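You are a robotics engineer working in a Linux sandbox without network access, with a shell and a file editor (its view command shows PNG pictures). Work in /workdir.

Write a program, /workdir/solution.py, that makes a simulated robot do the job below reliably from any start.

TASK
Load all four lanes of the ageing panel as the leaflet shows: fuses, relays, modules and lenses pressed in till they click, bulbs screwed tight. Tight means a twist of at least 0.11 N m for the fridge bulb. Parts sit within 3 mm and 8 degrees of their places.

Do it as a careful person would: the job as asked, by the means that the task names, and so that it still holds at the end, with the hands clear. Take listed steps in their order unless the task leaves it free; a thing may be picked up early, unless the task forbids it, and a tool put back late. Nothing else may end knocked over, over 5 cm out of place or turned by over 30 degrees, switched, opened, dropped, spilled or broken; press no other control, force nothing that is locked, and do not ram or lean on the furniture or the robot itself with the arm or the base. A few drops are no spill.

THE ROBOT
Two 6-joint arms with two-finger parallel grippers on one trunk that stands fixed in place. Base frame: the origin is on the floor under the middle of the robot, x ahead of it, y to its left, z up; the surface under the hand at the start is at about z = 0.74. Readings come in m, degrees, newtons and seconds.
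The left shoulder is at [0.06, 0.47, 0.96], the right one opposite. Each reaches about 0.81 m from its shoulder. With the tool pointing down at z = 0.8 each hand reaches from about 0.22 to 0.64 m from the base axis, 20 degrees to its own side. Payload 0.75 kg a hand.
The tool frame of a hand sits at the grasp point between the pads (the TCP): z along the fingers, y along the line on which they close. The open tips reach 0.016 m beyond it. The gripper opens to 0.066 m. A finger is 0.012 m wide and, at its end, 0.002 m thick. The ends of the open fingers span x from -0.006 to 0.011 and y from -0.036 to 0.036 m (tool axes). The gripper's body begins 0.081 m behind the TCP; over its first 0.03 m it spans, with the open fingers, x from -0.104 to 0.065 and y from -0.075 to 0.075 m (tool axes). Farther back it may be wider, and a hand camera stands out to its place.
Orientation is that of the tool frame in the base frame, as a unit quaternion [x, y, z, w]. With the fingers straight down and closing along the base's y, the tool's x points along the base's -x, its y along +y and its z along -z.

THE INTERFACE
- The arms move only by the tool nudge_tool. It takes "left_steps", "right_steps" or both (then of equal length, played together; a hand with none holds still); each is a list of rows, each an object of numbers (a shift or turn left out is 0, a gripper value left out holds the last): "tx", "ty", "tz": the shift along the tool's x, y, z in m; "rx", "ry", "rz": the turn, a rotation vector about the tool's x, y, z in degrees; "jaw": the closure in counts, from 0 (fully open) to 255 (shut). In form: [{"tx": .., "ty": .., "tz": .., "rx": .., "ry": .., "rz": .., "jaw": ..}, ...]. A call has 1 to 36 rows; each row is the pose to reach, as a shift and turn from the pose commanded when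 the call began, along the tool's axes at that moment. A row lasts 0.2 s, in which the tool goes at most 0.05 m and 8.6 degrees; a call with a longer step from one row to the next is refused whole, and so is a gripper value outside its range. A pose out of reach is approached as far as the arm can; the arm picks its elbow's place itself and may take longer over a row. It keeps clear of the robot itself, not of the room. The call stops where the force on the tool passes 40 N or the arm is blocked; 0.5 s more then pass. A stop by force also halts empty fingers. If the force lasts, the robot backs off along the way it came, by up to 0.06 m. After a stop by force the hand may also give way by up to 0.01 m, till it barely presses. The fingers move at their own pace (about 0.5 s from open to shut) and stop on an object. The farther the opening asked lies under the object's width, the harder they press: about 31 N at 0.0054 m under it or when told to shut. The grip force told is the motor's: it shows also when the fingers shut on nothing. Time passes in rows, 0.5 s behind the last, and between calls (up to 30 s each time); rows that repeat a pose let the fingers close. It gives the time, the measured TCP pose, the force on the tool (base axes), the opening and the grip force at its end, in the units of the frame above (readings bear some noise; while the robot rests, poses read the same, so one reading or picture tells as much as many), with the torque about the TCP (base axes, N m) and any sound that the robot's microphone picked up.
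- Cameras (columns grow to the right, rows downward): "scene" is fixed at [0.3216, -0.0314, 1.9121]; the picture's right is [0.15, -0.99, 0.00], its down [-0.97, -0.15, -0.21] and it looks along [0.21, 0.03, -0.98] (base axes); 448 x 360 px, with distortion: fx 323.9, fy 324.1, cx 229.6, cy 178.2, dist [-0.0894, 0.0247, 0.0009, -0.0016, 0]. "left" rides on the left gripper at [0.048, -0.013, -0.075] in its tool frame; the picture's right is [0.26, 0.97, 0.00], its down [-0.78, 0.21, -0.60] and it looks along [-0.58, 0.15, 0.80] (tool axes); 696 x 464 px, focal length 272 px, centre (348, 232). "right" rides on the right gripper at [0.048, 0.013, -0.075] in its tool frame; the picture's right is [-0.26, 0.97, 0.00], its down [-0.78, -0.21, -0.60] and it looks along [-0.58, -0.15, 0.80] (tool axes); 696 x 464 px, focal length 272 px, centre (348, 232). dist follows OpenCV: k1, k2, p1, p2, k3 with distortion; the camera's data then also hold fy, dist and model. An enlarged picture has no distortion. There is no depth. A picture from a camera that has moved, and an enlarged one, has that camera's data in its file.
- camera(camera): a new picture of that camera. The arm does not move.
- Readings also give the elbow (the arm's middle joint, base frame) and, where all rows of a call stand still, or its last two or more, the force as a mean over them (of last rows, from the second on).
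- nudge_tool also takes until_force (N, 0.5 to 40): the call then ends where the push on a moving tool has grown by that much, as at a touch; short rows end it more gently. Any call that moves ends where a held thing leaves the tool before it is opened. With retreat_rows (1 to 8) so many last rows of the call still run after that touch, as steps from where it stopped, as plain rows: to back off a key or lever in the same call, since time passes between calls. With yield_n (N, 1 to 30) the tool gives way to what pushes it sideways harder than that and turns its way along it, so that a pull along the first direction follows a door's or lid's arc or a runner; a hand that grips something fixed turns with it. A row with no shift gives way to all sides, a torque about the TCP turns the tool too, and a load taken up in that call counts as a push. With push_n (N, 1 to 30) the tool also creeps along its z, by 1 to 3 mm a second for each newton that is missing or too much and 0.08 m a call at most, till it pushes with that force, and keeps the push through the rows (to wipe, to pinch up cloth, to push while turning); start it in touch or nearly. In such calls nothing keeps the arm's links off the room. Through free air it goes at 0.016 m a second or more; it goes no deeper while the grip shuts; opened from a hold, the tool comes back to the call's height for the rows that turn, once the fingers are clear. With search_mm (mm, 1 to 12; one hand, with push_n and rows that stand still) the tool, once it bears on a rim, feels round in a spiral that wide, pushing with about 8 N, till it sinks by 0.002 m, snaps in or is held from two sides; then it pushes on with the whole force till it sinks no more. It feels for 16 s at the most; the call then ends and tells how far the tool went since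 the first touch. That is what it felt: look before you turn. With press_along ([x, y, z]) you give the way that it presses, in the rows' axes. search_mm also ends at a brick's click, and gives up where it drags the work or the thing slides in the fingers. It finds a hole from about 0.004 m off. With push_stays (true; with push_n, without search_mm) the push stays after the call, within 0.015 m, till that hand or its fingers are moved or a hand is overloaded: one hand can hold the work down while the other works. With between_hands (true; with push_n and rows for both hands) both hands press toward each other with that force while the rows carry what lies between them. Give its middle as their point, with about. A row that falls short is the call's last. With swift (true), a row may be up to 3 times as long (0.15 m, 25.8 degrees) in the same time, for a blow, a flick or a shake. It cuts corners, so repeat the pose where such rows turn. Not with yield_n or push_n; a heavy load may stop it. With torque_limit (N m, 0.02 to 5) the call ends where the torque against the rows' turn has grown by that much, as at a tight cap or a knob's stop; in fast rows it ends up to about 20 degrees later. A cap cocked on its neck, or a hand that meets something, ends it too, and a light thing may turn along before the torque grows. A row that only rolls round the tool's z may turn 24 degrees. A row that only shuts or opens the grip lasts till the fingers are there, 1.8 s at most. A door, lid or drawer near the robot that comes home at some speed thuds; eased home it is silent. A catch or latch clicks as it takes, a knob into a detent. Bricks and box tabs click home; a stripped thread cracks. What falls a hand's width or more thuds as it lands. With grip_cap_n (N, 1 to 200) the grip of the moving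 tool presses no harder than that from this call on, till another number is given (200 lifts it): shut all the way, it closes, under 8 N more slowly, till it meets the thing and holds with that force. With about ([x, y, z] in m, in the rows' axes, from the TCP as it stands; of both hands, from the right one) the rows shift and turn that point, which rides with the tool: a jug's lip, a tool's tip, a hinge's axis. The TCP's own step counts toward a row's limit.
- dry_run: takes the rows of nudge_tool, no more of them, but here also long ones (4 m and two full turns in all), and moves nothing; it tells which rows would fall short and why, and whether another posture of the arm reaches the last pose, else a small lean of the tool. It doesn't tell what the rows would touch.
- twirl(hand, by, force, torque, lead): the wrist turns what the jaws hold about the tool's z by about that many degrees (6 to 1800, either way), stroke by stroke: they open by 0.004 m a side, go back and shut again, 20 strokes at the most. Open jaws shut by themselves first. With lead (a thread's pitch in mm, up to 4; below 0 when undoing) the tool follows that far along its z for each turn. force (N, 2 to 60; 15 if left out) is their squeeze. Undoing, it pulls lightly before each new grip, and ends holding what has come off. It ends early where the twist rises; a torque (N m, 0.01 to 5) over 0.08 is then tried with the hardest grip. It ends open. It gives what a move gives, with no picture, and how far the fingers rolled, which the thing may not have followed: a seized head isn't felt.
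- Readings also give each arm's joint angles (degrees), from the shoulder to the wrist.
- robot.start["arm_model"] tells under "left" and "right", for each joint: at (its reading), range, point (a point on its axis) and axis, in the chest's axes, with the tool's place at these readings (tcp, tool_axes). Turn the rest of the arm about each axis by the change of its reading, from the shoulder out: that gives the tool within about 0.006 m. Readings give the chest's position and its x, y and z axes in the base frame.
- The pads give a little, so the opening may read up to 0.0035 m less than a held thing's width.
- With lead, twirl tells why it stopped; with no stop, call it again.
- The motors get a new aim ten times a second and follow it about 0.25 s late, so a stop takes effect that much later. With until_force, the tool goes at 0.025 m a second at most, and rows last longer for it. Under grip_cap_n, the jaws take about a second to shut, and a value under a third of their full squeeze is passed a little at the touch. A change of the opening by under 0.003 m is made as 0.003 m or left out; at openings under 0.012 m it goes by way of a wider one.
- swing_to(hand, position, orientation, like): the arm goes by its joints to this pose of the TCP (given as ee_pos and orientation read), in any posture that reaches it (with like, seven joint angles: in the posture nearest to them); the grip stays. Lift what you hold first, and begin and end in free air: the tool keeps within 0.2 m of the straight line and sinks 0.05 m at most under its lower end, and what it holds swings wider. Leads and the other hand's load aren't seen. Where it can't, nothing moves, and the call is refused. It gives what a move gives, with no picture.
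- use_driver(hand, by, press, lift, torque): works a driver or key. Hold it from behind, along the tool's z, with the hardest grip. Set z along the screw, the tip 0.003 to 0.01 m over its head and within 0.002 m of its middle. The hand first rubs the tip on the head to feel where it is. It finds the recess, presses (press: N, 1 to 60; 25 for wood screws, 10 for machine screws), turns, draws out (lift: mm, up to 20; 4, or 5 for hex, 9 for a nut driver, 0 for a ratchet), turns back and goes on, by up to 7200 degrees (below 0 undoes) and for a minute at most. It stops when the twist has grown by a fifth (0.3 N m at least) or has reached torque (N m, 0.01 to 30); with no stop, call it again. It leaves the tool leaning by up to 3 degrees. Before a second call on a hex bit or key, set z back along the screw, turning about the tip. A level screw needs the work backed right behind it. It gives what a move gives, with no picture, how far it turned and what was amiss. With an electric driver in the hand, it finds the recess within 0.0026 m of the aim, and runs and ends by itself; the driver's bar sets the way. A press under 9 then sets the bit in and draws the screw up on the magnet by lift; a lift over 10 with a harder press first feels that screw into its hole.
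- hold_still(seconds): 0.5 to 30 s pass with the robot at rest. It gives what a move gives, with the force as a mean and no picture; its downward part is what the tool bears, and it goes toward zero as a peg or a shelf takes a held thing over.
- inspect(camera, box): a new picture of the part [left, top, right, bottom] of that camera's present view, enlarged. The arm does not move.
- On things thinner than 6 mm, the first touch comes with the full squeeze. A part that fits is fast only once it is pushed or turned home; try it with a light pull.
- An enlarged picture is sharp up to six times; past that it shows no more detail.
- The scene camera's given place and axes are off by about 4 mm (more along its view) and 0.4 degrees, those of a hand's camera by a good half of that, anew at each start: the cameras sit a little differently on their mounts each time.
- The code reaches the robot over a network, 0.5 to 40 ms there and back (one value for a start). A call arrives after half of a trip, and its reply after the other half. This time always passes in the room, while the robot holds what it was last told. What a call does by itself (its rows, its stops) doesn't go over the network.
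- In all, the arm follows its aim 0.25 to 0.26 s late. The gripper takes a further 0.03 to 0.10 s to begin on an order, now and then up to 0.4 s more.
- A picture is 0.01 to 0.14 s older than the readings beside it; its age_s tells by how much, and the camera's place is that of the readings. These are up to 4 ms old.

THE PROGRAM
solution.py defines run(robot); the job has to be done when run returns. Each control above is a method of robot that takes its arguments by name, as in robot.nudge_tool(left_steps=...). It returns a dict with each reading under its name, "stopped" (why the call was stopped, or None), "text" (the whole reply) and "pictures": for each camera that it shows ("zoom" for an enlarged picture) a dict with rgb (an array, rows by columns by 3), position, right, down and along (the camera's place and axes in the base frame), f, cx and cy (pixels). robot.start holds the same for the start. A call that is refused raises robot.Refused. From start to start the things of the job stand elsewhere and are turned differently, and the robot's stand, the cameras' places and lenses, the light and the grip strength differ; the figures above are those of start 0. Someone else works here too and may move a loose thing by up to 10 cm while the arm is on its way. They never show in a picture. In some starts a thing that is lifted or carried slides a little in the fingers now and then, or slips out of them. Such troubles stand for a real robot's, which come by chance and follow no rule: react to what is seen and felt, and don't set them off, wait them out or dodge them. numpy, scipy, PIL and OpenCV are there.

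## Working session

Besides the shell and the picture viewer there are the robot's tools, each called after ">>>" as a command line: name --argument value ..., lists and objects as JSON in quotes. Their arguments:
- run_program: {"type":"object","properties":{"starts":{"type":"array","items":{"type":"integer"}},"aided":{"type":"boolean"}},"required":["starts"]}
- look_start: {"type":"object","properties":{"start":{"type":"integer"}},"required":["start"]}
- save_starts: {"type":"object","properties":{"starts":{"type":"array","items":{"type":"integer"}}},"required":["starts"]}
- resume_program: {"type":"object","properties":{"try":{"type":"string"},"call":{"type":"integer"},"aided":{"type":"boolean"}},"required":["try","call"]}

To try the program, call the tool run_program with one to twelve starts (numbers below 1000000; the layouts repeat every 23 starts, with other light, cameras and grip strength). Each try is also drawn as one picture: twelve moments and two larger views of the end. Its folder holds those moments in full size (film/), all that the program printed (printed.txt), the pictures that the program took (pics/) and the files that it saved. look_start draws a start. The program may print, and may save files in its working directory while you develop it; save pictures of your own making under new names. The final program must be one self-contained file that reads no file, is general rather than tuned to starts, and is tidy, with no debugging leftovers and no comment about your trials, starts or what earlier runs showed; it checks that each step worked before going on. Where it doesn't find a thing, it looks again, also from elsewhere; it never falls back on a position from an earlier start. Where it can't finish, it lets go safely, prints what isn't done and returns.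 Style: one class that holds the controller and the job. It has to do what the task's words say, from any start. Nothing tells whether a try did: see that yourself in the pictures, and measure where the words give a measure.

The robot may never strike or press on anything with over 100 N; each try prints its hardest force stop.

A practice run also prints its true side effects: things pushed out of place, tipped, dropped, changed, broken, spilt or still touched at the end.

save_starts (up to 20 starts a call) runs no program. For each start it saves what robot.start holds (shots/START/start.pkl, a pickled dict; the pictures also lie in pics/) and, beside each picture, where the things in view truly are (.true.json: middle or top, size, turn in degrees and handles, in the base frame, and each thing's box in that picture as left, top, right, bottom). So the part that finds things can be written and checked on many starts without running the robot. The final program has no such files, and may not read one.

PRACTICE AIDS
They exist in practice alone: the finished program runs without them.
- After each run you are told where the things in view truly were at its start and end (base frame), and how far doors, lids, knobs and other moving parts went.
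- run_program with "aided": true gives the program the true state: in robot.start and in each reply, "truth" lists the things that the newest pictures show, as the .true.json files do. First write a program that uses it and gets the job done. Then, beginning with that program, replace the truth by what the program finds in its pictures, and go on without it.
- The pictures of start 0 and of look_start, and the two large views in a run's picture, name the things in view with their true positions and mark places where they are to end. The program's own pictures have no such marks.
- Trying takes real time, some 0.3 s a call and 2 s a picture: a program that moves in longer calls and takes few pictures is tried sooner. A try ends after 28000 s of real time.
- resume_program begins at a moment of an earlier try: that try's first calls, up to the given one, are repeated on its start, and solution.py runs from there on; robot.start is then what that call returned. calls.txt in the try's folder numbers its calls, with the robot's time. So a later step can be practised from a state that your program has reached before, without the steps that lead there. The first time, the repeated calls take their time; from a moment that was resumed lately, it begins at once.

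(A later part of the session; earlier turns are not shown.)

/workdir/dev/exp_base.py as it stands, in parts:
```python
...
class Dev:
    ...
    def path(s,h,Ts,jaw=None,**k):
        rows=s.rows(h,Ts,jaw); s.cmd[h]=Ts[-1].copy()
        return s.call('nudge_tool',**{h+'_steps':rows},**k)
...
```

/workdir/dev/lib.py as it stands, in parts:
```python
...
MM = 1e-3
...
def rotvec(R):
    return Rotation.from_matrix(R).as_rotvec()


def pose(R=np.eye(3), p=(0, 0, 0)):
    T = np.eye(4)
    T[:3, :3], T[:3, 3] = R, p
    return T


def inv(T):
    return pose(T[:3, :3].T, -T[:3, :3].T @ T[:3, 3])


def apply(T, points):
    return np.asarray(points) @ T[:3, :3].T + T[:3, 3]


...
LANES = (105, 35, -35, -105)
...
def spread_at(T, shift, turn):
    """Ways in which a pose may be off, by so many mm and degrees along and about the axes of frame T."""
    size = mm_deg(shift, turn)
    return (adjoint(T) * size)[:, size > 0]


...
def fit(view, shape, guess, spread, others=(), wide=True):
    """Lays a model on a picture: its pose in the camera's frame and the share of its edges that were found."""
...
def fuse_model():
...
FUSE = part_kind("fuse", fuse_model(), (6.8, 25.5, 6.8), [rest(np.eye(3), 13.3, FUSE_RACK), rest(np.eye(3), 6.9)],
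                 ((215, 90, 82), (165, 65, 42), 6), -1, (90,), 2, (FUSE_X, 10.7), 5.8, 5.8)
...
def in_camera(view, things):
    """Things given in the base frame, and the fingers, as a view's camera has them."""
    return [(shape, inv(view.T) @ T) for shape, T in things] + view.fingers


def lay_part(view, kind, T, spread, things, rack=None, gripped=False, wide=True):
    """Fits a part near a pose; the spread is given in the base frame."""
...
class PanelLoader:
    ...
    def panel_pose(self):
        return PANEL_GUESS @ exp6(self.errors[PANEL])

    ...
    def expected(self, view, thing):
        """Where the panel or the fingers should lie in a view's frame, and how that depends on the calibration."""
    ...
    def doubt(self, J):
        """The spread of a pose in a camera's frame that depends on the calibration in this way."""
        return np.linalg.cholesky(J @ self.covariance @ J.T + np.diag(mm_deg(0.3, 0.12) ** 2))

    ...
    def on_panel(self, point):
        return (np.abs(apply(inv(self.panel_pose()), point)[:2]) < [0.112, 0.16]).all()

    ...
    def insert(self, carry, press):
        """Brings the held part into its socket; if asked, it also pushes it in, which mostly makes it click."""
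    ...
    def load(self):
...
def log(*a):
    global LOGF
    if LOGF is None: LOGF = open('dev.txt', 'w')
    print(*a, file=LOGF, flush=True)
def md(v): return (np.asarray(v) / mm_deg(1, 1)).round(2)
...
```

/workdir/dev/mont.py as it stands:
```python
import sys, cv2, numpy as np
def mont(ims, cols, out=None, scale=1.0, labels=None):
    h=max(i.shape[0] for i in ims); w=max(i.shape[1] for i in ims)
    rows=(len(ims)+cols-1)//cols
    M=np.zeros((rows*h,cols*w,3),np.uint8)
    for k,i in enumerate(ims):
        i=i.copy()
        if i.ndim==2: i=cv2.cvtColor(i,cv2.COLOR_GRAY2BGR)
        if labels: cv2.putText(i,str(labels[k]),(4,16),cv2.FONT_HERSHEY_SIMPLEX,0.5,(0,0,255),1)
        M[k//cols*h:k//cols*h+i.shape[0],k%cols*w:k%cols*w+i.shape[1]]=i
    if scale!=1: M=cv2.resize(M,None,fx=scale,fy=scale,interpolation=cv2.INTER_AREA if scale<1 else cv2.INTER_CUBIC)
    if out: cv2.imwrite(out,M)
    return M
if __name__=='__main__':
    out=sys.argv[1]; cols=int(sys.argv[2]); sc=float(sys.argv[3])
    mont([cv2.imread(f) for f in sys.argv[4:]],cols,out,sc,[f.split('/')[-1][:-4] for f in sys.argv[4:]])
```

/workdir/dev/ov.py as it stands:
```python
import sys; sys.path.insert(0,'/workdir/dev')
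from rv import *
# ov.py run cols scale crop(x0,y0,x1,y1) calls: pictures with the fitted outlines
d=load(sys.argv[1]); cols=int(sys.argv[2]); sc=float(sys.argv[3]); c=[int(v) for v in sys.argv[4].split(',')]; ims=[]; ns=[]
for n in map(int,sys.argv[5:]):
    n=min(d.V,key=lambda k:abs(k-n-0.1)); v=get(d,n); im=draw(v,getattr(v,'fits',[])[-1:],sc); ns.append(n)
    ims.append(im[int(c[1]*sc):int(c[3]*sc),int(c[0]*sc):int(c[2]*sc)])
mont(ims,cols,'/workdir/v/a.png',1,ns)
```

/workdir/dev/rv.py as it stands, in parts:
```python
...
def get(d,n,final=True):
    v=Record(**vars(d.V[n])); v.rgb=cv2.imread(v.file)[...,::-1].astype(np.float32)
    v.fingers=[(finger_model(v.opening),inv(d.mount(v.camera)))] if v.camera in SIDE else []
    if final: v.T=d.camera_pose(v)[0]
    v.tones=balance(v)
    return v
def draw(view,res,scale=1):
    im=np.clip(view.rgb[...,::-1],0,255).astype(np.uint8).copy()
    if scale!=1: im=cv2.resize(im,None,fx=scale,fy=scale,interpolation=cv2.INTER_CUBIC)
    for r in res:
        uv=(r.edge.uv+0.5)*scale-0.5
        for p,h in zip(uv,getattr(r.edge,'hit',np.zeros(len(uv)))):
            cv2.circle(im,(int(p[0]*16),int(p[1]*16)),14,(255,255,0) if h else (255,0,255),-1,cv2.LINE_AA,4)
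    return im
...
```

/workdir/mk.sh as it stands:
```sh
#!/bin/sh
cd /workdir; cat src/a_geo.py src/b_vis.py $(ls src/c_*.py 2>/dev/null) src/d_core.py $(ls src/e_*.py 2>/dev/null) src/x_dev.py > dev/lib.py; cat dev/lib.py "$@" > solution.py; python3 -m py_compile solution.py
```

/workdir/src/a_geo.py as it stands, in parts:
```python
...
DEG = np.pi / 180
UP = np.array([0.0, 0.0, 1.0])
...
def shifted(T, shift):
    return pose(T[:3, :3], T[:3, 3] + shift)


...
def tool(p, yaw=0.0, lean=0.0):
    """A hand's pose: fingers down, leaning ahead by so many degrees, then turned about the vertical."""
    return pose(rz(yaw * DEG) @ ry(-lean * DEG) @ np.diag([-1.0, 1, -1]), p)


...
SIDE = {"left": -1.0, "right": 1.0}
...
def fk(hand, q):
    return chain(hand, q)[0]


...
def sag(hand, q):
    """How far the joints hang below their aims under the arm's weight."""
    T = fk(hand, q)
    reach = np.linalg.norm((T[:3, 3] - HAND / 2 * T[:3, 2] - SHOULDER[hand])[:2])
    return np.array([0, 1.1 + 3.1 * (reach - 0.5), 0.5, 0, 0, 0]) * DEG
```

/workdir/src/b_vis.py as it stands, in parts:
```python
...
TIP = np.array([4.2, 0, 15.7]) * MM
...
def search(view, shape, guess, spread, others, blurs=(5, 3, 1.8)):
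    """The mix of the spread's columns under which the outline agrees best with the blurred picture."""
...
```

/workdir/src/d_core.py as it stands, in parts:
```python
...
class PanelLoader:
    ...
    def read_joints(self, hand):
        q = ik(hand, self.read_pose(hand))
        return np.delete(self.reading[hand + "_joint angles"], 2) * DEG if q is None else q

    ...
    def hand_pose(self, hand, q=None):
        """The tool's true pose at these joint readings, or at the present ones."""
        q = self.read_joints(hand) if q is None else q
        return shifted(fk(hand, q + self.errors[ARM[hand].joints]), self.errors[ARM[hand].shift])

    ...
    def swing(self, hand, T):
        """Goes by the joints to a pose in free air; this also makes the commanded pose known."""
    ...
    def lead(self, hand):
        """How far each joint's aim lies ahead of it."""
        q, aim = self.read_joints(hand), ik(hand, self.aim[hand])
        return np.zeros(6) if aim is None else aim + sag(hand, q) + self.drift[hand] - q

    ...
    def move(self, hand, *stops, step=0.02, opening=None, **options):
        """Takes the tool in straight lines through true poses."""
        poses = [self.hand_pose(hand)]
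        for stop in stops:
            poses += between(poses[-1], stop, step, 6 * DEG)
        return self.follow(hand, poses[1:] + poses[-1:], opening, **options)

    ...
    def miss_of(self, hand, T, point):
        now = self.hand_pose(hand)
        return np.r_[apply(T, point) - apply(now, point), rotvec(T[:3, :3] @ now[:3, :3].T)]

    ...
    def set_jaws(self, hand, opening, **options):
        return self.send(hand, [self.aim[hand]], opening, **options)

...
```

```bash
cd /workdir && for s in 0 2 3; do echo "#### $s"; python3 dev/brief.py 35:$s 0 60 200 | grep -v "TROUBLE pick" | head -60; done
```

```text
#### 0
== fuse 3
  #53 l c13.9 12/40>0 -90/40: f(0.80,0.42) [0.1 -0.5 6.2]
  #74 r c4.2 89/40>3 90/40: f(0.74,0.27) [0.2 -0.5 6.0] p12:3.1 p20:2.5 [0.2 0.3 6.4] [0.3 -0.4 6.0] [0.4 -0.7 5.7] [0.5 -0.3 5.4] [-1.1 -1.8 3.9] p12:0.3 p20:0.2 [0.4 -0.2 5.7] p12:2.0 p20:1.2 [0.2 0
  #245 l c13.9 12/40>0 -90/40: f(0.83,0.38) [0.5 0.1 6.7]
  #263 r c4.1 90/40>3 90/40: f(0.70,0.26) [6.8 0.7 16.6] [6.9 0.7 16.6] [6.4 2.4 16.9] [6.5 1.6 16.8] [6.8 2.2 16.7] [6.6 2.5 16.9] [5.8 -0.6 17.2] h(0.40|-1,3,-0|-4,0,2) [5.1 4.2 17.1] h(0.41|-1,9,7|
  #470 l c13.9 11/40>0 -90/40: f(0.77,0.38) [0.1 -0.1 6.2]
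  #488 r c4.0 89/35>3 90/35: f(0.69,0.32) h(0.60|0,1,-1|-6,0,1) h(0.59|-0,0,0|-5,0,-0) [4.1 2.2 15.3] h(0.53|0,1,-0|-4,-0,0) [5.3 4.4 14.8] h(0.51|-3,-4,-14|-6,3,2) h(0.54|1,-1,-1|-5,0,1) [0.3 -1.6 2.
  #706 l c14.1 11/40>0 -90/40: f(0.80,0.38) [0.1 -0.9 6.3]
== fuse 2
== fuse 1
== fuse 0
  #1578 l c5.5 -90/46>0 -90/45: f(0.78,0.34) [0.1 -0.7 6.3] p12:5.2 p20:0.4 h(0.64|-0,0,0|-12,-0,-1) [0.5 0.3 8.8] [-0.0 0.5 6.2] SNAP p12:6.1 H(0.78|-0.1 0.7 0.3|-1 -0 -0)
== blue relay 3
  #1622 l c9.1 -112/20>None -60/20: f(0.81,0.52) f(0.77,0.53)
== black relay 2
== black relay 1
== blue relay 0
#### 2
== fuse 3
  #57 l c14.5 4/40>0 -90/40: f(0.82,0.43) [0.2 -0.2 6.0]
  #77 r c4.7 90/39>3 90/40: f(0.79,0.28) [0.3 -1.0 5.7] [0.3 0.9 5.6] [0.3 0.8 5.3] p12:3.0 p20:0.6 [-0.1 -0.9 5.9] [-0.1 -0.4 5.5] p12:1.4 p20:0.3 [0.1 0.4 5.7] p12:2.1 p20:0.4 [0.2 1.3 6.0] p12:3.3 
  #261 l c14.6 4/40>0 -90/40: f(0.85,0.36) [0.0 -0.0 6.4]
  #280 r c4.6 90/41>3 90/40: f(0.74,0.26) h(0.66|0,1,-0|-6,0,1) h(0.66|0,1,-1|-5,0,0) [3.7 2.7 15.5] h(0.47|-0,-2,0|-6,0,-1) h(0.42|-0,-1,1|-5,0,1) [5.1 0.6 16.6] h(0.50|-0,-4,-2|-5,0,-1) h(0.52|-1,3,
  #488 l c14.9 4/40>0 -90/40: f(0.82,0.35) [0.1 -0.6 5.8]
== fuse 2
== fuse 1
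== fuse 0
  #1459 l c4.0 -90/41>0 -90/40: f(0.83,0.34) [0.1 -0.8 6.1] SNAP p12:6.2 H(0.81|0.0 -0.2 0.2|-0 -1 -0)
== blue relay 3
  #1479 l c9.1 -103/15>None -90/15: f(0.83,0.73) f(0.81,0.66)
== black relay 2
  #1845 r c6.0 21/45>2 0/45: f(0.95,0.75) h(0.62|1,-0,5|1,5,-0) [-5.8 -10.5 43.0] h(0.55|0,0,-5|-1,-2,-0) h(0.77|-1,0,1|-0,-7,1) [-6.7 -13.2 47.2] h(0.61|2,-0,-1|-0,4,-1) h(0.59|0,-0,4|-0,2,-0) [-5.8 
  #2084 l c9.6 -87/15>None -30/15: f(0.76,0.80) f(0.80,0.54)
  #2149 none
== black relay 1
  #2149 none
== blue relay 0
  #2233 l c11.3 6/45>0 0/45: f(0.82,0.37) [0.6 0.0 6.9] p12:5.2 SNAP p20:2.1 H(0.87|-1.4 -0.2 1.3|-4 1 2)
== module 3
== module 2
#### 3
== fuse 3
  #27 l c13.8 7/40>0 -90/40: f(0.81,0.40) [0.2 -0.7 6.1]
  #64 r c3.8 89/35>3 90/35: f(0.74,0.33) [0.1 0.9 5.8] [0.1 -0.4 5.7] p12:4.1 p20:1.6 h(0.70|-0,1,-1|-11,0,1) [0.3 0.9 7.3] [0.4 -0.3 5.5] [0.3 0.2 5.9] [0.4 0.6 5.6] [0.4 -0.3 5.8] [0.4 -0.5 5.7] [0.
  #226 l c13.8 7/40>0 -90/40: f(0.83,0.39) [0.2 -0.5 6.0]
  #246 r c3.6 89/35>3 90/35: f(0.74,0.32) [8.5 1.2 15.7] [8.1 0.1 15.9] [8.4 0.9 15.4] [2.7 6.2 15.8] h(0.59|0,1,-0|-5,0,0) [5.7 3.4 14.7] h(0.42|0,3,-1|-5,-0,-1) [5.0 4.0 14.9] h(0.51|-0,-5,1|-2,-0,-
  #468 l c13.9 7/40>0 -90/40: f(0.82,0.38) [0.2 -0.1 6.4]
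  #486 r c4.0 90/35>3 90/35: f(0.75,0.32) h(0.63|0,1,-1|-5,0,1) h(0.56|-0,0,-0|-4,0,0) [5.0 3.2 14.8] h(0.51|-0,0,-0|-5,-0,0) [5.3 1.0 15.1] h(0.46|2,2,-4|-13,-0,-4) [9.2 -0.2 11.4] h(0.41|1,0,1|2,-0,
  #696 l c14.1 7/40>0 -90/40: f(0.82,0.38) [-0.1 0.1 6.5]
  #713 r c3.6 89/35>3 90/35: f(0.78,0.32) h(0.60|0,1,-0|-5,0,0) [6.2 3.1 13.8] h(0.51|-0,0,-0|-5,0,-0) [5.1 2.5 14.8] h(0.41|0,2,-1|-3,0,1) [5.3 4.6 14.6] h(0.40|0,1,-0|0,-0,0) h(0.41|0,1,-0|-1,0,0) h
== fuse 2
  #919 r c1.2 -32/15>2 90/15: f(0.77,0.36) [0.0 0.0 6.2] SNAP p12:6.3 H(0.79|-0.1 -0.6 0.7|0 0 0)
== fuse 1
  #936 none
== fuse 0
  #936 none
== blue relay 3
  #976 l c9.0 -65/15>None -90/15: f(0.79,0.58) f(0.83,0.72)
  #989 r c1.5 88/20>3 90/20: f(0.79,0.70) [0.3 0.5 6.8] p12:3.8 SNAP p20:3.4 H(0.93|-0.8 -0.7 1.6|-3 2 0)
== black relay 2
  #1011 r c2.3 91/30>2 90/30: f(0.60,0.60) [0.5 0.4 7.4] p12:3.7 p20:1.9 H(0.65|-1.2 -1.4 6.2|-1 1 1) p12:1.7 SNAP p20:4.1 H(0.82|-0.5 -0.0 -0.2|-0 3 1)
== black relay 1
  #1043 r c6.4 88/50>1 90/50: f(0.77,0.41) h(0.88|0,3,-1|-3,1,-1) [0.1 -1.9 5.5] p12:2.6 p20:1.0 H(0.80|0.3 0.2 3.7|2 -0 1) p12:3.1 p20:3.7 p27:4.0 SNAP FSTOP p33:4.1 H(0.79|0.2 -0.4 0.1|4 1 0)
== blue relay 0
  #1078 l c10.4 12/50>0 -0/50: f(0.85,0.42) h(0.73|0,0,1|0,7,1) [0.1 -0.7 7.8] p12:0.5 SNAP p20:9.0 H(0.86|-0.2 -0.3 0.3|-3 1 1)
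== module 3
  #1103 r c2.0 21/10>3 -0/10: f(0.98,0.55) [0.8 0.6 8.8] p12:4.3 [1.3 0.7 9.1] [1.3 1.2 10.2] [1.2 0.3 9.7] [1.1 0.9 9.5] [1.9 1.5 9.9] [0.5 0.9 9.8] [0.4 0.7 9.8] p12:8.2 p20:0.3 H(0.97|-0.4 -0.2 2.4
== module 2
  #1223 r c2.0 -2/10>2 -0/10: f(0.98,0.48) [1.0 -0.1 9.9] p12:6.1 p20:1.5 H(0.99|3.1 -0.3 4.1|-0 -6 -0) TROUBLE home
  #1248 r c2.0 -0/11>2 -0/5: f(0.98,0.51) [2.9 -0.5 11.0] [3.6 -0.6 11.5] [1.9 -0.0 10.1] [2.7 1.2 10.2] [1.1 0.3 9.8] [2.6 0.7 11.2] [3.0 0.8 10.7] [1.5 1.4 10.3] [3.4 0.8 10.8] [1.7 1.6 10.1] [2.8 0
  #1438 r c2.0 24/10>2 -0/10: f(0.98,0.51) [4.5 3.0 18.7] [4.5 4.3 18.4] [4.8 3.9 18.7] [4.8 4.0 18.4] [4.4 3.3 18.4] [3.4 3.2 18.5] [3.9 4.1 18.4] [4.6 2.5 18.4] [4.5 2.5 18.5] [3.9 3.2 18.6] [3.2 2.
  #1637 r c2.1 30/5>2 -0/5: f(0.98,0.36) [8.5 5.5 31.4] [7.9 5.6 31.5] [8.2 7.5 31.3] [4.2 3.2 18.5] [5.2 2.2 18.5] [5.0 2.9 18.5] [4.1 3.4 18.9] [4.0 3.4 18.7] [4.1 3.9 18.7] [3.4 0.2 11.3] [3.1 0.9 
  #1834 none
== module 1
  #1834 none
== module 0
  #1834 none
== orange lens 3
  #1834 r c2.7 19/25>3 -0/25: f(0.99,0.71) [1.7 0.3 10.2] [2.1 0.5 10.7] [3.6 0.1 13.1] [1.1 1.4 11.1] [1.4 -0.4 10.0] [2.0 0.0 9.9] [1.5 0.7 10.2] [2.6 0.3 11.4] [1.4 1.2 10.9] [3.5 0.4 13.1] [2.5 1.
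  #2020 r c2.4 29/15>3 0/15: f(0.83,0.58) h(0.57|-3,-0,-3|-0,-17,-0) [9.8 4.8 30.0] h(0.43|-0,0,0|-0,0,-0) [7.5 5.0 32.3] h(0.43|-1,-0,2|-0,3,-0) [7.3 4.1 32.1] h(0.63|2,0,3|0,16,1) h(0.77|0,-0,-1|-1,
  #2231 none
== clear lens 2
  #2231 r c2.4 5/15>2 -0/15: f(1.00,0.73) [4.1 3.0 17.9] [3.7 2.3 17.9] [4.7 2.4 17.9] [3.5 2.9 18.0] [3.6 2.3 16.1] [3.4 2.9 14.4] [4.5 2.2 15.2] [2.2 2.2 15.8] [4.2 1.7 16.2] [3.5 1.7 16.4] [2.7 2.2
  #2424 r c2.4 10/15>2 -0/15: f(1.00,0.80) [10.7 6.4 38.6] h(0.64|-1,-0,1|-0,5,-0) [11.8 7.8 38.1] h(0.60|-1,-0,1|0,5,0) [8.5 8.9 36.3] h(0.42|-1,-0,1|-0,5,0) h(0.40|-0,-0,0|-0,1,0) [8.4 8.5 36.3] h(0
  #2634 none
== orange lens 1
  #2634 none
== clear lens 0
  #2634 none
== bulb 3
  #2634 l c18.2 0/50>0 -30/50: f(0.72,0.56) [-0.6 0.1 8.0]
  #2652 r c6.2 29/49>3 -15/50: f(1.00,0.72) [3.3 -1.4 17.6] [3.0 0.1 19.2] [3.5 -0.8 17.7] [2.6 1.7 18.7] [3.3 0.9 19.6] [2.3 1.4 20.2] [4.3 2.0 20.9] [3.6 1.5 20.0] [3.2 -0.2 20.6] [3.1 0.9 19.8] [1.
  #2839 l c18.2 15/50>0 -30/50: f(0.78,0.51) [-0.2 0.1 7.9]
  #2859 r c6.1 29/49>3 -15/50: f(1.00,0.71) [3.6 1.6 19.9] [2.2 1.3 19.8] [4.1 1.0 18.3] [1.7 0.7 18.9] [3.6 -0.2 19.7] [2.3 1.9 18.8] [4.8 0.8 19.6] [3.3 1.9 19.6] [3.6 -0.3 19.4] [4.3 1.4 19.7] [2.8
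  #3043 l c18.2 30/50>0 -30/50: f(0.72,0.63) [-0.6 0.1 8.1]
  #3063 r c6.1 29/49>3 -15/50: f(1.00,0.72) [3.6 1.4 17.8] [3.3 0.3 18.2] [3.8 0.5 18.4] [3.8 1.8 18.9] [3.7 -0.4 20.3] [2.4 1.2 18.1] [5.0 0.8 18.6] [3.0 1.9 19.3] [3.9 1.2 20.1] [3.9 2.7 19.2] [2.7 
  #3245 l c18.3 45/50>0 -30/50: f(0.80,0.69) [-0.4 0.0 8.0]
  #3265 r c6.1 29/49>3 -15/50: f(1.00,0.73) [2.0 0.1 17.8] [1.8 2.2 18.7] [5.3 1.2 19.5] [2.4 1.7 18.9] [4.3 0.3 19.8] [2.1 0.6 19.5] [5.4 1.1 19.8] [3.4 1.7 18.9] [3.3 0.6 19.1] [3.5 2.2 19.0] [2.2 1
== bulb 2
  #3449 none
```

```bash
cd /workdir && grep -n -B8 -A4 "left the tool" runs/035_start2/dev.txt | cut -c1-330 | head -60; grep -l "left the tool" runs/*/dev.txt runs/*/printed.txt
```

```text
5338-   #6614 nu l 2  t 11960.2 p 614.6 13.0 827.4 F -11 12 2 M -0.07 -0.16 -0.16 w 40.0 0.1 
5339-   al [-4.85 -0.96 -5.65 -0.24 -0.98 -0.15]
5340-   #6615 nu l 2  t 11961.1 p 612.5 12.1 823.0 F -2 2 2 M 0.03 0.0 0.07 w 40.0 0.1 
5341-   al [-2.62 -0.21 -1.11 -0.64 -1.7  -0.05]
5342-   #6616 nu l 2  t 11962.2 p 614.1 6.6 837.6 F -4 5 0 M 0.01 -0.04 -0.04 w 40.0 0.2 
5343-   al [ -4.33   5.31 -15.84  -0.11  -1.19   0.25]
5344-   bulb 5.03 0.79 0.76
5345-   #6618 nu l 1 {'grip_cap_n': 20} t 11963.6 p 617.8 9.4 837.9 F 10 -10 0 M 0.1 0.19 0.08 w 17.3 18.3 
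5346:   #6619 nu l 12  t 11964.8 p 622.4 7.7 846.4 F -10 12 2 M -0.17 -0.05 -0.04 w 0.0 13.2 stopped in row 4 (left hand): the held thing left the tool; the commanded pose is now the measured one
5347-   twist 0.03 20 [-12.12  -6.36  -9.6    0.03   0.05 -45.14]
5348-   #6620 nu l 1  t 11967.0 p 622.1 9.5 845.3 F -6 6 0 M -0.12 -0.12 -0.1 w 40.0 0.0 
5349-   #6621 nu l 17  t 11970.9 p 611.6 6.3 839.8 F -9 11 2 M -0.16 -0.03 -0.09 w 40.0 0.0 
5350-   al [ -2.2    6.43 -18.94   1.31   1.5    0.09]
runs/032_start0/dev.txt
runs/035_start2/dev.txt
```

```bash
cd /workdir && cat > dev/e22.py <<'E'
def go(d):
    def probe(tag):
        for h in SIDE:
            T=d.hand_pose(h)
            for dz in (0.03,0.0):
                d.move(h,shifted(T,dz*UP),step=0.008); log(tag,h,dz,'miss',md(d.miss_of(h,shifted(T,dz*UP),TIP)),'lead',(d.lead(h)/DEG).round(2))
    A={'right':tool((0.36,-0.2,0.81),20,10),'left':tool((0.36,0.3,0.86),-20,10)}
    for h in SIDE: d.swing(h,A[h])
    d.set_jaws('right',0.004)
    probe('before')
    for rep in range(2):
        r=d.move('right',shifted(A['right'],-0.11*UP),step=0.003)
        log('stopped',r['stopped'])
        for h in SIDE:
            q=d.read_joints(h); d.aim[h]=fk(h,q-sag(h,q))
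        d.move('right',A['right'],step=0.008)
        probe('after')
        for h in SIDE: d.swing(h,A[h])
        probe('swung')
E
./mk.sh dev/e22.py
```

```text
(no output)
```

>>> run_program --starts '[0]'

```text
start 0: the program ran to its end; ended at 53 s after 31 calls; force stops 2, the hardest at 50 N; side effects: none; picture: runs/036_start0/film.png
truly, at the start (base frame, m): banded fuse middle [0.544, 0.303, 0.753], turned 12.0 degrees; banded fuse middle [0.556, 0.247, 0.753], turned 12.0 degrees; banded fuse middle [0.567, 0.192, 0.753], turned 12.0 degrees; banded fuse middle [0.579, 0.133, 0.753], turned 12.0 degrees; blue relay middle [0.349, 0.263, 0.758], turned -117.0 degrees; black relay middle [0.361, 0.069, 0.758], turned -86.0 degrees; black relay middle [0.352, 0.02, 0.758], turned -123.0 degrees; blue relay middle [0.471, 0.199, 0.758], turned -109.0 degrees; chip module middle [0.446, -0.334, 0.746], turned -121.0 degrees; chip module middle [0.511, -0.371, 0.746], turned -100.0 degrees; chip module middle [0.393, -0.405, 0.746], turned -88.0 degrees; chip module middle [0.421, -0.515, 0.746], turned -80.0 degrees; clear lens middle [0.584, -0.338, 0.751], turned -86.0 degrees; orange lens middle [0.683, -0.37, 0.751], turned -106.0 degrees; clear lens middle [0.587, -0.444, 0.751], turned -91.0 degrees; orange lens middle [0.662, -0.528, 0.751], turned -76.0 degrees
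truly, at the end (base frame, m): banded fuse middle [0.544, 0.303, 0.753], turned 12.0 degrees; banded fuse middle [0.556, 0.247, 0.753], turned 12.0 degrees; banded fuse middle [0.567, 0.192, 0.753], turned 12.0 degrees; banded fuse middle [0.579, 0.133, 0.753], turned 12.0 degrees; blue relay middle [0.349, 0.263, 0.758], turned -117.0 degrees; black relay middle [0.361, 0.069, 0.758], turned -86.0 degrees; black relay middle [0.352, 0.02, 0.758], turned -123.0 degrees; blue relay middle [0.471, 0.199, 0.758], turned -109.0 degrees; chip module middle [0.446, -0.334, 0.746], turned -121.0 degrees; chip module middle [0.511, -0.371, 0.746], turned -100.0 degrees; chip module middle [0.393, -0.405, 0.746], turned -88.0 degrees; chip module middle [0.421, -0.515, 0.746], turned -80.0 degrees; clear lens middle [0.584, -0.338, 0.751], turned -86.0 degrees; orange lens middle [0.683, -0.37, 0.751], turned -106.0 degrees; clear lens middle [0.587, -0.444, 0.751], turned -91.0 degrees; orange lens middle [0.662, -0.528, 0.751], turned -76.0 degrees
```

```bash
cd /workdir; grep -v "^   #" runs/036_start0/dev.txt | cut -c1-200; grep "stopped in" runs/036_start0/dev.txt | cut -c1-300
```

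```text
before left 0.03 miss [-1.66  0.44 -2.29  0.15  0.21  0.01] lead [ 0.07 -0.72 -0.09  0.15  0.01 -0.04]
before left 0.0 miss [-0.03 -0.08  1.99  0.07 -0.25 -0.01] lead [ 0.26  0.5   0.44 -0.54 -0.06  0.55]
before right 0.03 miss [-0.63 -1.12 -0.7  -0.06 -0.24 -0.13] lead [-0.04 -1.    0.02 -0.21 -0.17  0.32]
before right 0.0 miss [-0.27 -0.79  1.5   0.03 -0.1  -0.13] lead [ 0.    0.52  0.63 -0.33 -0.16  0.39]
stopped stopped in row 23 (right hand): the force on the tool passed its limit at 50 N (the readings are from after the stop); the commanded pose is now the measured one
after left 0.03 miss [-0.62  0.76  0.1   0.24  0.08  0.13] lead [ 0.06 -0.91 -0.39 -0.04  0.44  0.14]
after left 0.0 miss [-0.08 -0.77  2.5  -0.24 -0.07 -0.02] lead [ 0.12  0.46  0.35  0.07  0.05 -0.02]
after right 0.03 miss [ 1.1   0.29 -1.01 -0.05 -0.36 -0.02] lead [ 0.   -0.69 -0.4  -0.28 -0.16  0.25]
after right 0.0 miss [ 2.79  0.15  1.38  0.14 -0.67 -0.24] lead [ 0.01  0.72  0.39 -0.94 -0.59  0.93]
swung left 0.03 miss [-0.26  0.83 -2.19  0.12  0.21  0.34] lead [ 0.03 -0.56 -0.31  0.13  0.07  0.12]
swung left 0.0 miss [ 0.73 -1.21  2.4  -0.02 -0.11  0.  ] lead [ 0.13  0.66  0.09 -0.3   0.2   0.39]
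swung right 0.03 miss [-1.66 -1.05 -1.59 -0.16  0.2   0.11] lead [ 0.12 -0.82 -0.11  0.26  0.13 -0.29]
swung right 0.0 miss [ 0.03 -0.69  1.7   0.02 -0.11 -0.  ] lead [ 0.08  0.53  0.56 -0.3  -0.12  0.21]
stopped stopped in row 22 (right hand): the force on the tool passed its limit at 50 N (the readings are from after the stop); the commanded pose is now the measured one
after left 0.03 miss [-0.66  1.04 -0.69  0.15  0.21  0.03] lead [-0.09 -0.8  -0.35  0.2   0.36 -0.25]
after left 0.0 miss [-0.17 -1.75  2.2  -0.21 -0.08 -0.47] lead [ 0.03  0.56  0.28  0.09  0.02 -0.34]
after right 0.03 miss [ 0.73  1.56 -0.4   0.23 -0.09  0.26] lead [ 0.01 -0.69 -0.57  0.4  -0.04 -0.55]
after right 0.0 miss [ 2.32  1.81  1.69  0.4  -0.4   0.27] lead [-0.05  0.76  0.2  -0.17 -0.5  -0.16]
swung left 0.03 miss [-0.3  0.2 -1.3 -0.  -0.  -0. ] lead [ 0.12 -0.76 -0.24  0.19 -0.06 -0.19]
swung left 0.0 miss [ 0.46 -0.25  2.19 -0.16 -0.2   0.11] lead [ 0.1   0.5   0.38 -0.18 -0.08  0.26]
swung right 0.03 miss [-0.86 -0.05 -0.19 -0.17  0.2   0.22] lead [ 0.14 -0.81 -0.48  0.32  0.49 -0.45]
swung right 0.0 miss [0.5  0.22 2.3  0.09 0.01 0.25] lead [ 0.03  0.57  0.3   0.05  0.09 -0.37]
   #8 nu r 36  t 16.4 p 360.7 -197.4 758.8 F -3 -2 6 M 0.02 0.05 -0.04 w 4.6 0.0 stops so far: 1, the hardest at 50 N / stopped in row 23 (right hand): the force on the tool passed its limit at 50 N (the readings are from after the stop); the commanded pose is now the measured one
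stopped stopped in row 23 (right hand): the force on the tool passed its limit at 50 N (the readings are from after the stop); the commanded pose is now the measured one
   #20 nu r 36  t 37.5 p 358.9 -200.4 758.8 F -1 -2 6 M -0.01 0.17 -0.02 w 4.6 0.0 stops so far: 2, the hardest at 50 N / stopped in row 22 (right hand): the force on the tool passed its limit at 50 N (the readings are from after the stop); the commanded pose is now the measured one
stopped stopped in row 22 (right hand): the force on the tool passed its limit at 50 N (the readings are from after the stop); the commanded pose is now the measured one
```

```bash
cd /workdir && python3 - <<'E'
import re
for s in range(4):
    out='';k=0
    for l in open('runs/035_start%d/dev.txt'%s):
        l=re.sub(r' +',' ',l.strip())
        if l.startswith('PLAN'):
            if out and 'right' in out: print(out)
            out='%d %s to %s:'%(s,l.split()[2],re.search(r' to (\w+)',l+' to x').group(1)) if 'fuse' in l else ''; k=0
        if out and (l.startswith('held fuse') or l.startswith('find fuse')) and k<6:
            k+=1
            at=[float(x) for x in re.search(r'at \[([^\]]*)\]',l).group(1).split()]
            ch=[float(x) for x in re.search(r'\[([^\]]*)\]',l).group(1).split()]
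            m=re.findall(r'\(\[([^\]]*)\]',l)
            t=[float(x)*1e3 for x in m[0].split(',')] if m else None
            out+=' | %s d%+.1f e%s'%(l[0],ch[1],'%+.1f,%+.1f'%(at[1]-t[1],at[2]-t[2]) if t else '?')
E
```

```text
0 right to 3: | f d+0.4 e-2.1,+1.0 | h d+0.0 e-3.1,+1.3 | h d+0.2 e-2.7,-0.8 | h d+0.7 e-1.9,-0.9 | h d+0.4 e-2.0,-0.2 | h d+0.9 e-0.5,-1.2
0 right to 3: | f d+1.0 e-2.4,+0.8 | h d-0.2 e-2.7,+0.8 | h d+2.0 e-0.2,-1.1 | h d+0.1 e-0.4,-1.0 | h d-0.2 e-0.8,-1.0 | h d+0.6 e-0.3,-1.2
0 right to 3: | f d+0.2 e-2.2,+0.6 | h d+0.4 e-1.7,+0.9 | h d-0.1 e-1.7,-0.2 | h d+1.4 e-0.7,-0.4 | h d+0.0 e-0.9,-1.0 | h d-1.1 e-2.1,-0.6
0 right to 3: | f d-1.6 e-4.4,+3.4
0 right to 2: | f d-1.0 e-5.4,+4.7
0 right to 2: | f d+0.4 e-5.0,+4.1
0 right to 2: | f d-0.8 e-5.8,+5.1
0 right to 2: | f d+0.1 e-5.7,+4.8
0 right to 2: | f d+0.1 e-5.6,+5.1
0 right to 2: | f d+0.1 e-5.6,+4.3
0 right to 2: | f d+0.2 e-5.4,+4.3
0 right to 2: | f d-0.3 e-5.8,+4.6
0 right to 1: | f d+0.2 e-5.6,+4.8
0 right to 1: | f d-0.3 e-5.9,+5.3
0 right to 1: | f d+0.1 e-5.8,+5.2
0 right to 1: | f d+0.2 e-5.7,+5.1
0 right to 1: | f d+0.1 e-5.6,+4.9
0 right to 1: | f d+0.1 e-5.5,+4.9
0 right to 1: | f d-0.4 e-5.9,+5.4
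0 right to 1: | f d+0.3 e-5.6,+4.9
1 right to 3: | f d+0.7 e-7.5,+0.9 | h d+1.2 e-7.2,+1.2 | h d+0.2 e-7.4,+0.1 | h d+0.4 e-6.5,+0.4 | h d+0.6 e-6.0,-0.9
1 right to 2: | f d+0.8 e-7.4,+1.0 | h d+0.3 e-7.1,+1.1 | h d+3.0 e-3.4,-1.3 | h d-2.7 e-7.0,+0.1 | h d-0.3 e-7.6,+0.2
1 right to 1: | f d+1.1 e-7.0,+1.0 | h d+0.4 e-6.6,+0.9 | h d+2.8 e-4.7,-1.0 | h d-2.4 e-6.2,+0.0 | h d-0.6 e-7.4,+0.7
2 right to 3: | f d+1.4 e+3.3,+0.4 | h d+0.9 e+5.2,-0.6 | h d-0.5 e+5.0,-0.3 | h d+0.6 e+4.9,-1.1 | h d+0.2 e+5.2,-0.6 | h d-0.1 e+5.9,-1.0
2 right to 3: | f d+0.7 e+2.5,+1.2 | h d+0.6 e+3.1,+0.7 | h d+1.3 e+4.2,-1.1 | h d+0.6 e+4.7,-0.6 | h d+1.1 e+6.0,-0.6 | h d-0.1 e+6.3,-1.5
2 right to 3: | f d-0.2 e+2.3,+1.3
2 right to 3: | f d-0.6 e+1.8,+2.0
2 right to 3: | f d+0.2 e+2.0,+2.2
2 right to 2: | f d+0.2 e+2.1,+1.8
2 right to 2: | f d-0.3 e+1.9,+2.2
2 right to 2: | f d-0.4 e+1.5,+2.3
2 right to 2: | f d-0.0 e+1.5,+2.6
2 right to 2: | f d+0.3 e+1.8,+2.0
2 right to 2: | f d+0.1 e+1.9,+2.3
2 right to 2: | f d+0.3 e+2.2,+1.9
2 right to 2: | f d-0.3 e+2.0,+1.8
2 right to 1: | f d+0.2 e+2.2,+2.0
2 right to 1: | f d-0.1 e+2.1,+1.8
2 right to 1: | f d-0.2 e+1.9,+2.0
2 right to 1: | f d-0.5 e+1.4,+2.3
2 right to 1: | f d+0.2 e+1.6,+1.9
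2 right to 1: | f d+0.3 e+1.9,+1.9
2 right to 1: | f d+0.5 e+2.4,+1.4
2 right to 1: | f d-0.4 e+2.0,+1.8
3 right to 3: | f d+0.5 e-4.5,+0.9 | h d+0.1 e-4.4,+0.8 | h d+0.5 e-3.7,+0.5 | h d+0.1 e-4.0,-0.2 | h d+0.0 e-4.3,-0.2 | h d-0.1 e-3.9,-0.2
3 right to 3: | f d-1.3 e-5.0,+0.9 | h d+0.1 e-3.9,+1.2 | h d+1.6 e-2.3,-0.2 | h d-0.8 e-3.1,+0.2 | h d-0.2 e-3.7,-0.2 | h d+0.1 e-3.4,-0.3
3 right to 3: | f d+1.1 e-4.6,+0.3 | h d+0.7 e-3.9,+1.0 | h d+0.2 e-3.6,-0.1 | h d+1.4 e-2.5,-0.2 | h d+0.2 e-1.6,-0.3 | h d-0.3 e-2.5,+0.2
3 right to 3: | f d+0.7 e-3.9,+1.1 | h d+0.2 e-3.7,+1.0 | h d+1.5 e-2.9,-0.9 | h d+0.5 e-1.4,-0.9 | h d+0.6 e-0.6,-1.3 | h d-0.6 e-1.4,-0.5
3 right to 2: | f d+0.9 e-3.0,+0.5 | h d+0.0 e-3.0,+0.3 | h d+0.3 e-3.7,+0.5 | h d-0.1 e-3.3,-0.3 | h d-0.1 e-3.5,+0.4
```

```bash
cd /workdir && python3 dev/ov.py 35:0 2 2.5 200,90,500,330 75 78 81 85
```

```text
(no output)
```

View /workdir/v/a.png

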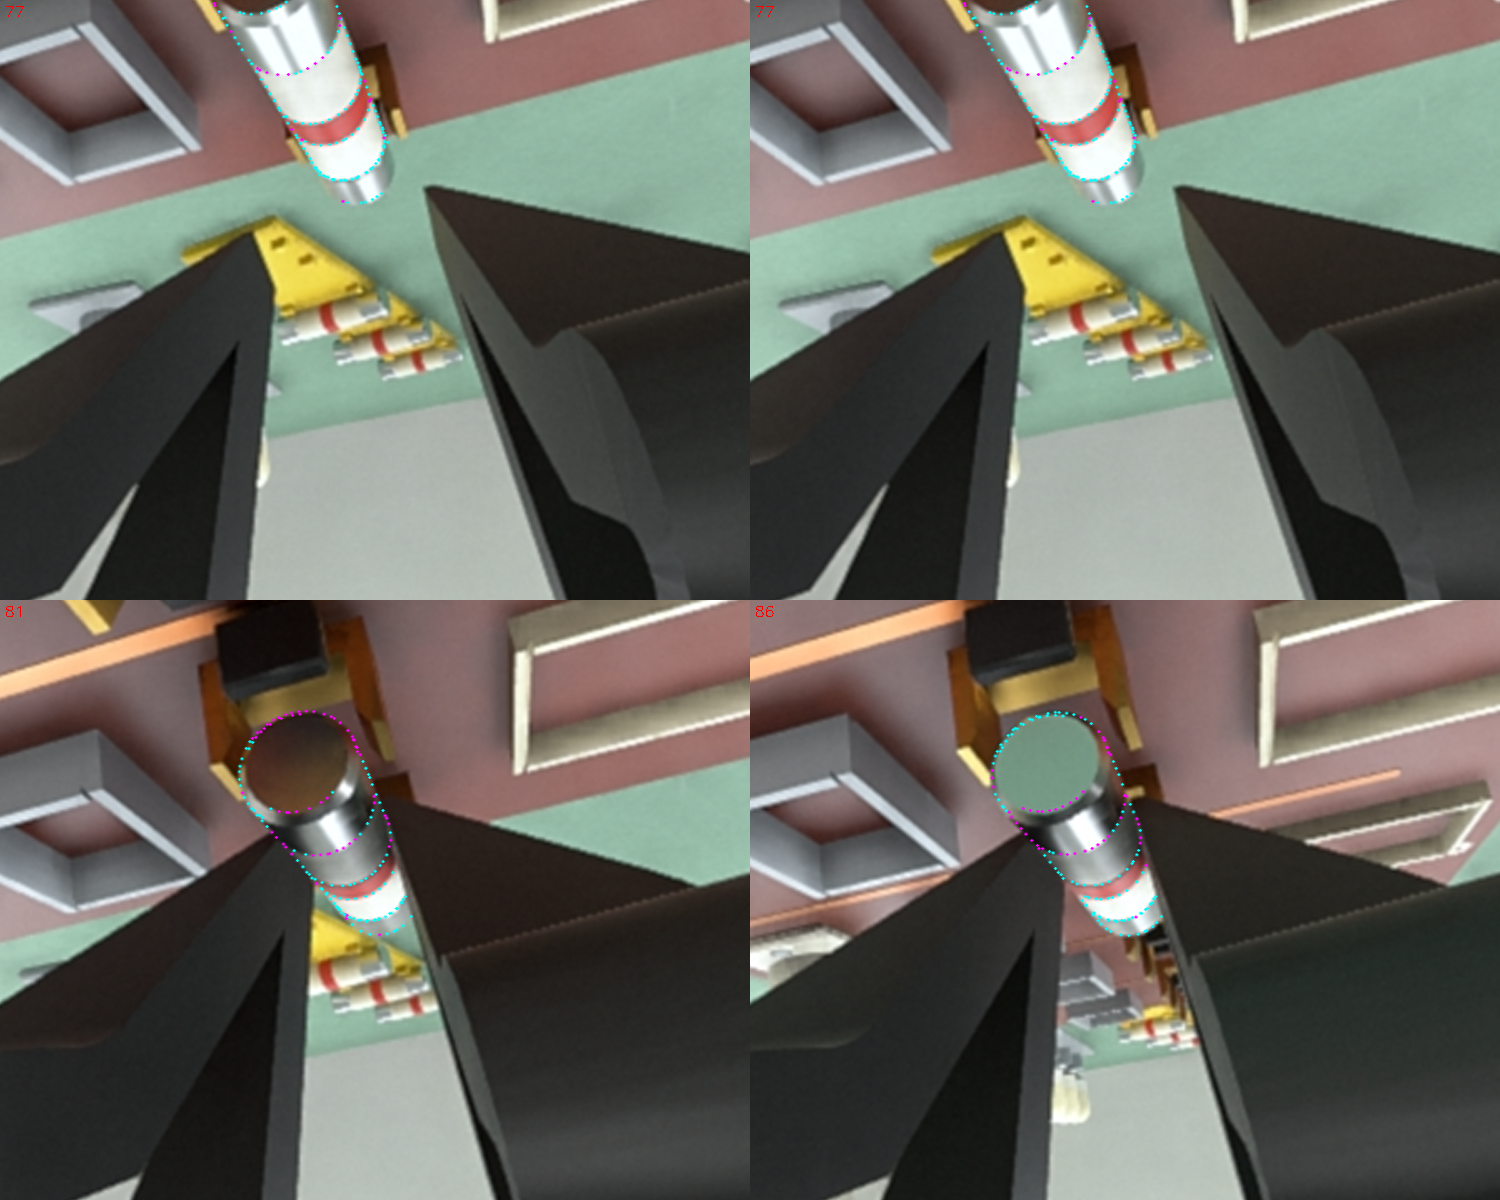

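```bash
cd /workdir && cat > dev/t17.py <<'E'
import sys; sys.path.insert(0,'/workdir/dev')
from rv import *
import lib
seats=np.array([5.4,-64.9,-135.1,-205.4])*MM
cases=[]
for s in range(4):
    d=load('35:%d'%s); per={}
    for n,v in d.V.items():
        if v.camera=='scene' or not 0.009<v.opening<0.016 or not v.truth: continue
        tip=apply(d.hand_pose(v.camera,v.q),TIP)
        t=[t for t in v.truth if 'fuse' in t['name'] and np.linalg.norm(t['centre']-tip)<0.014]
        if len(t)!=1 or abs(t[0]['tilt'])>1.5 or not d.on_panel(tip): continue
        k=np.abs(t[0]['centre'][1]-seats).argmin()
        if sum('fuse' in u['name'] and abs(u['centre'][1]-seats[k])<0.02 and abs(u['centre'][0]-0.52)<0.03 for u in v.truth)>1: continue
        per.setdefault((v.camera,k),[]).append((n,t[0]))
    for key,l in per.items():
        for n,t in l[:6]:
            v=get(d,n); k=key[1]
            T=d.panel_pose()@pose(p=FUSE.seat+[0,LANES[k]*MM,0]+(np.array(t['centre'])-[0.5215,seats[k],0.7752]))
            g,J=d.expected(v,'panel'); f=fit(v,d.panel_shape,g,d.doubt(J),in_camera(v,[(FUSE.shape,T)]))
            v.T=d.panel_pose()@inv(f.T)
            cases.append(Record(s=s,n=n,key=key,v=v,T=T,at=d.hand_pose(v.camera,v.q),things=[(d.panel_shape,d.panel_pose())],t=t))
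for c in cases: c.v.tones=c.v.tones.astype(np.float16); c.v.rgb=c.v.rgb.astype(np.uint8)
pickle.dump(cases,open('/workdir/dev/fuse_cases.pkl','wb')); print(len(cases))
E
time python3 dev/t17.py
cat > dev/t18.py <<'E'
import sys; sys.path.insert(0,'/workdir/dev')
from rv import *
cases=pickle.load(open('/workdir/dev/fuse_cases.pkl','rb'))
for c in cases: c.v.tones=c.v.tones.astype(np.float32); c.v.rgb=c.v.rgb.astype(np.float32)
def test(name,shape,show=False):
    FUSE.gripped=shape; rng=np.random.default_rng(1); R={}
    for c in cases:
        T=shifted(c.T,rng.normal(size=3)*[0.2,0.7,0.7]*MM)
        for k in range(3):
            f=lay_part(c.v,FUSE,T,spread_at(pose(c.at[:3,:3],T[:3,3]),(1,0.4,1),(0.8,2.5,0.8)),c.things,gripped=True,wide=k==0); T=f.T
        c.f=f; R.setdefault(c.key,[]).append(np.r_[md(np.r_[(T-c.T)[:3,3],rotvec(T[:3,:3]@c.T[:3,:3].T)])[:4],f.share])
    print(name)
    for k in sorted(R): r=np.array(R[k]); print('  ',k[0],k[1],len(r),'mean',r.mean(0).round(2),'sd',r.std(0).round(2))
if __name__=='__main__':
    test('plain',FUSE.shape)
    g=fuse_model(); g.glossy=True; test('glossy',g)
E
time python3 dev/t18.py
```

```text
0
plain
glossy
real	0m1.296s
user	0m1.307s
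sys	0m0.165s

real	0m0.437s
user	0m0.586s
sys	0m0.056s
```

```bash
cd /workdir && python3 - <<'E'
import sys; sys.path.insert(0,'/workdir/dev')
from rv import *
d=load('35:0')
print([t for t in d.V[86].truth if 'fuse' in t['name']], d.V[86].opening, apply(d.hand_pose('right',d.V[86].q),TIP))
E
```

```text
[{'name': 'banded fuse', 'centre': [0.544, 0.304, 0.753], 'size': [0.051, 0.014, 0.014], 'yaw': 12.0, 'tilt': 9, 'foot_top_z': [0.745, 0.761]}, {'name': 'banded fuse', 'centre': [0.556, 0.247, 0.753], 'size': [0.051, 0.014, 0.014], 'yaw': 12.0, 'tilt': 9, 'foot_top_z': [0.745, 0.761]}, {'name': 'banded fuse', 'centre': [0.567, 0.192, 0.753], 'size': [0.051, 0.014, 0.014], 'yaw': 12.0, 'tilt': 9, 'foot_top_z': [0.745, 0.761]}, {'name': 'banded fuse', 'centre': [0.521, -0.205, 0.784], 'size': [0.051, 0.014, 0.014], 'yaw': -90.0, 'tilt': 12, 'foot_top_z': [0.775, 0.792]}] 0.0128 [ 0.518 -0.208  0.783]
```

```bash
cd /workdir && sed -i "s/ or abs(t\[0\]\['tilt'\])>1.5//; s/l\[:6\]/l[:4]/" dev/t17.py && time python3 dev/t17.py && time python3 dev/t18.py
```

```text
52
plain
   left 0 16 mean [ 0.69 -0.37  0.21 -0.11  0.7 ] sd [0.23 0.51 0.45 0.49 0.03]
   right 0 12 mean [0.35 0.35 0.68 0.31 0.63] sd [0.09 0.88 0.5  0.45 0.07]
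   right 1 3 mean [ 0.65  0.72  0.2  -0.14  0.64] sd [0.46 1.22 0.65 0.61 0.01]
   right 2 6 mean [ 0.74  0.55  0.08 -0.08  0.66] sd [0.59 1.54 0.61 0.64 0.08]
   right 3 15 mean [ 0.68  0.53 -0.07 -0.28  0.7 ] sd [0.27 0.82 0.44 1.45 0.04]
glossy
   left 0 16 mean [0.59 0.38 0.37 0.75 0.92] sd [0.2  0.36 0.49 1.92 0.04]
   right 0 12 mean [ 0.22 -0.98  0.78  1.16  0.9 ] sd [0.37 2.25 0.87 2.93 0.11]
   right 1 3 mean [ 0.46 -0.32  0.7  -0.42  0.95] sd [0.21 0.43 0.2  0.31 0.  ]
   right 2 6 mean [ 0.57 -0.21  0.51 -0.37  0.94] sd [0.36 0.47 0.34 0.38 0.01]
   right 3 15 mean [ 0.52 -0.31  0.3  -0.81  0.95] sd [0.23 0.53 0.4  1.44 0.01]
real	0m14.557s
user	0m25.867s
sys	0m1.419s

real	0m13.961s
user	0m12.980s
sys	0m1.360s
```

```bash
cd /workdir && cat > dev/t19.py <<'E'
from t18 import *
g=fuse_model(); g.glossy=True; test('glossy',g)
bad=[]
for c in cases:
    e=md(np.r_[(c.f.T-c.T)[:3,3],rotvec(c.f.T[:3,:3]@c.T[:3,:3].T)])
    if abs(e[1])>1.2 or abs(e[3])>2: print(c.s,c.n,c.key,e,c.f.share,c.t); bad.append(c)
ims=[draw(c.v,[c.f],2.5)[200:700,600:1150] for c in bad[:6]]
mont(ims,3,'/workdir/v/a.png',1,[c.n for c in bad[:6]])
E
cd dev && python3 t19.py
```

```text
glossy
   left 0 16 mean [0.59 0.38 0.37 0.75 0.92] sd [0.2  0.36 0.49 1.92 0.04]
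   right 0 12 mean [ 0.22 -0.98  0.78  1.16  0.9 ] sd [0.37 2.25 0.87 2.93 0.11]
   right 1 3 mean [ 0.46 -0.32  0.7  -0.42  0.95] sd [0.21 0.43 0.2  0.31 0.  ]
   right 2 6 mean [ 0.57 -0.21  0.51 -0.37  0.94] sd [0.36 0.47 0.34 0.38 0.01]
   right 3 15 mean [ 0.52 -0.31  0.3  -0.81  0.95] sd [0.23 0.53 0.4  1.44 0.01]
0 95 ('right', np.int64(3)) [ 0.61  0.42 -0.2  -6.    0.41  0.46] 0.9161290322580645 {'name': 'banded fuse', 'centre': [0.521, -0.207, 0.778], 'size': [0.051, 0.014, 0.014], 'yaw': -90.0, 'tilt': 12, 'foot_top_z': [0.767, 0.788]}
2 91 ('right', np.int64(0)) [-0.98 -6.61  2.32 10.72  0.02  1.57] 0.672514619883041 {'name': 'banded fuse', 'centre': [0.521, 0.005, 0.782], 'size': [0.051, 0.014, 0.014], 'yaw': -90.0, 'tilt': 13, 'foot_top_z': [0.773, 0.79]}
2 289 ('right', np.int64(0)) [ 0.57 -5.2  -1.69  1.45  0.1  -2.02] 0.6416184971098265 {'name': 'banded fuse', 'centre': [0.521, 0.006, 0.781], 'size': [0.051, 0.014, 0.014], 'yaw': -90.0, 'tilt': 8, 'foot_top_z': [0.773, 0.789]}
3 236 ('left', np.int64(0)) [ 0.99  1.32 -0.9   8.04 -0.44  3.04] 0.8471337579617835 {'name': 'banded fuse', 'centre': [0.523, 0.005, 0.796], 'size': [0.051, 0.014, 0.014], 'yaw': -90.0, 'tilt': 8, 'foot_top_z': [0.788, 0.804]}
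```

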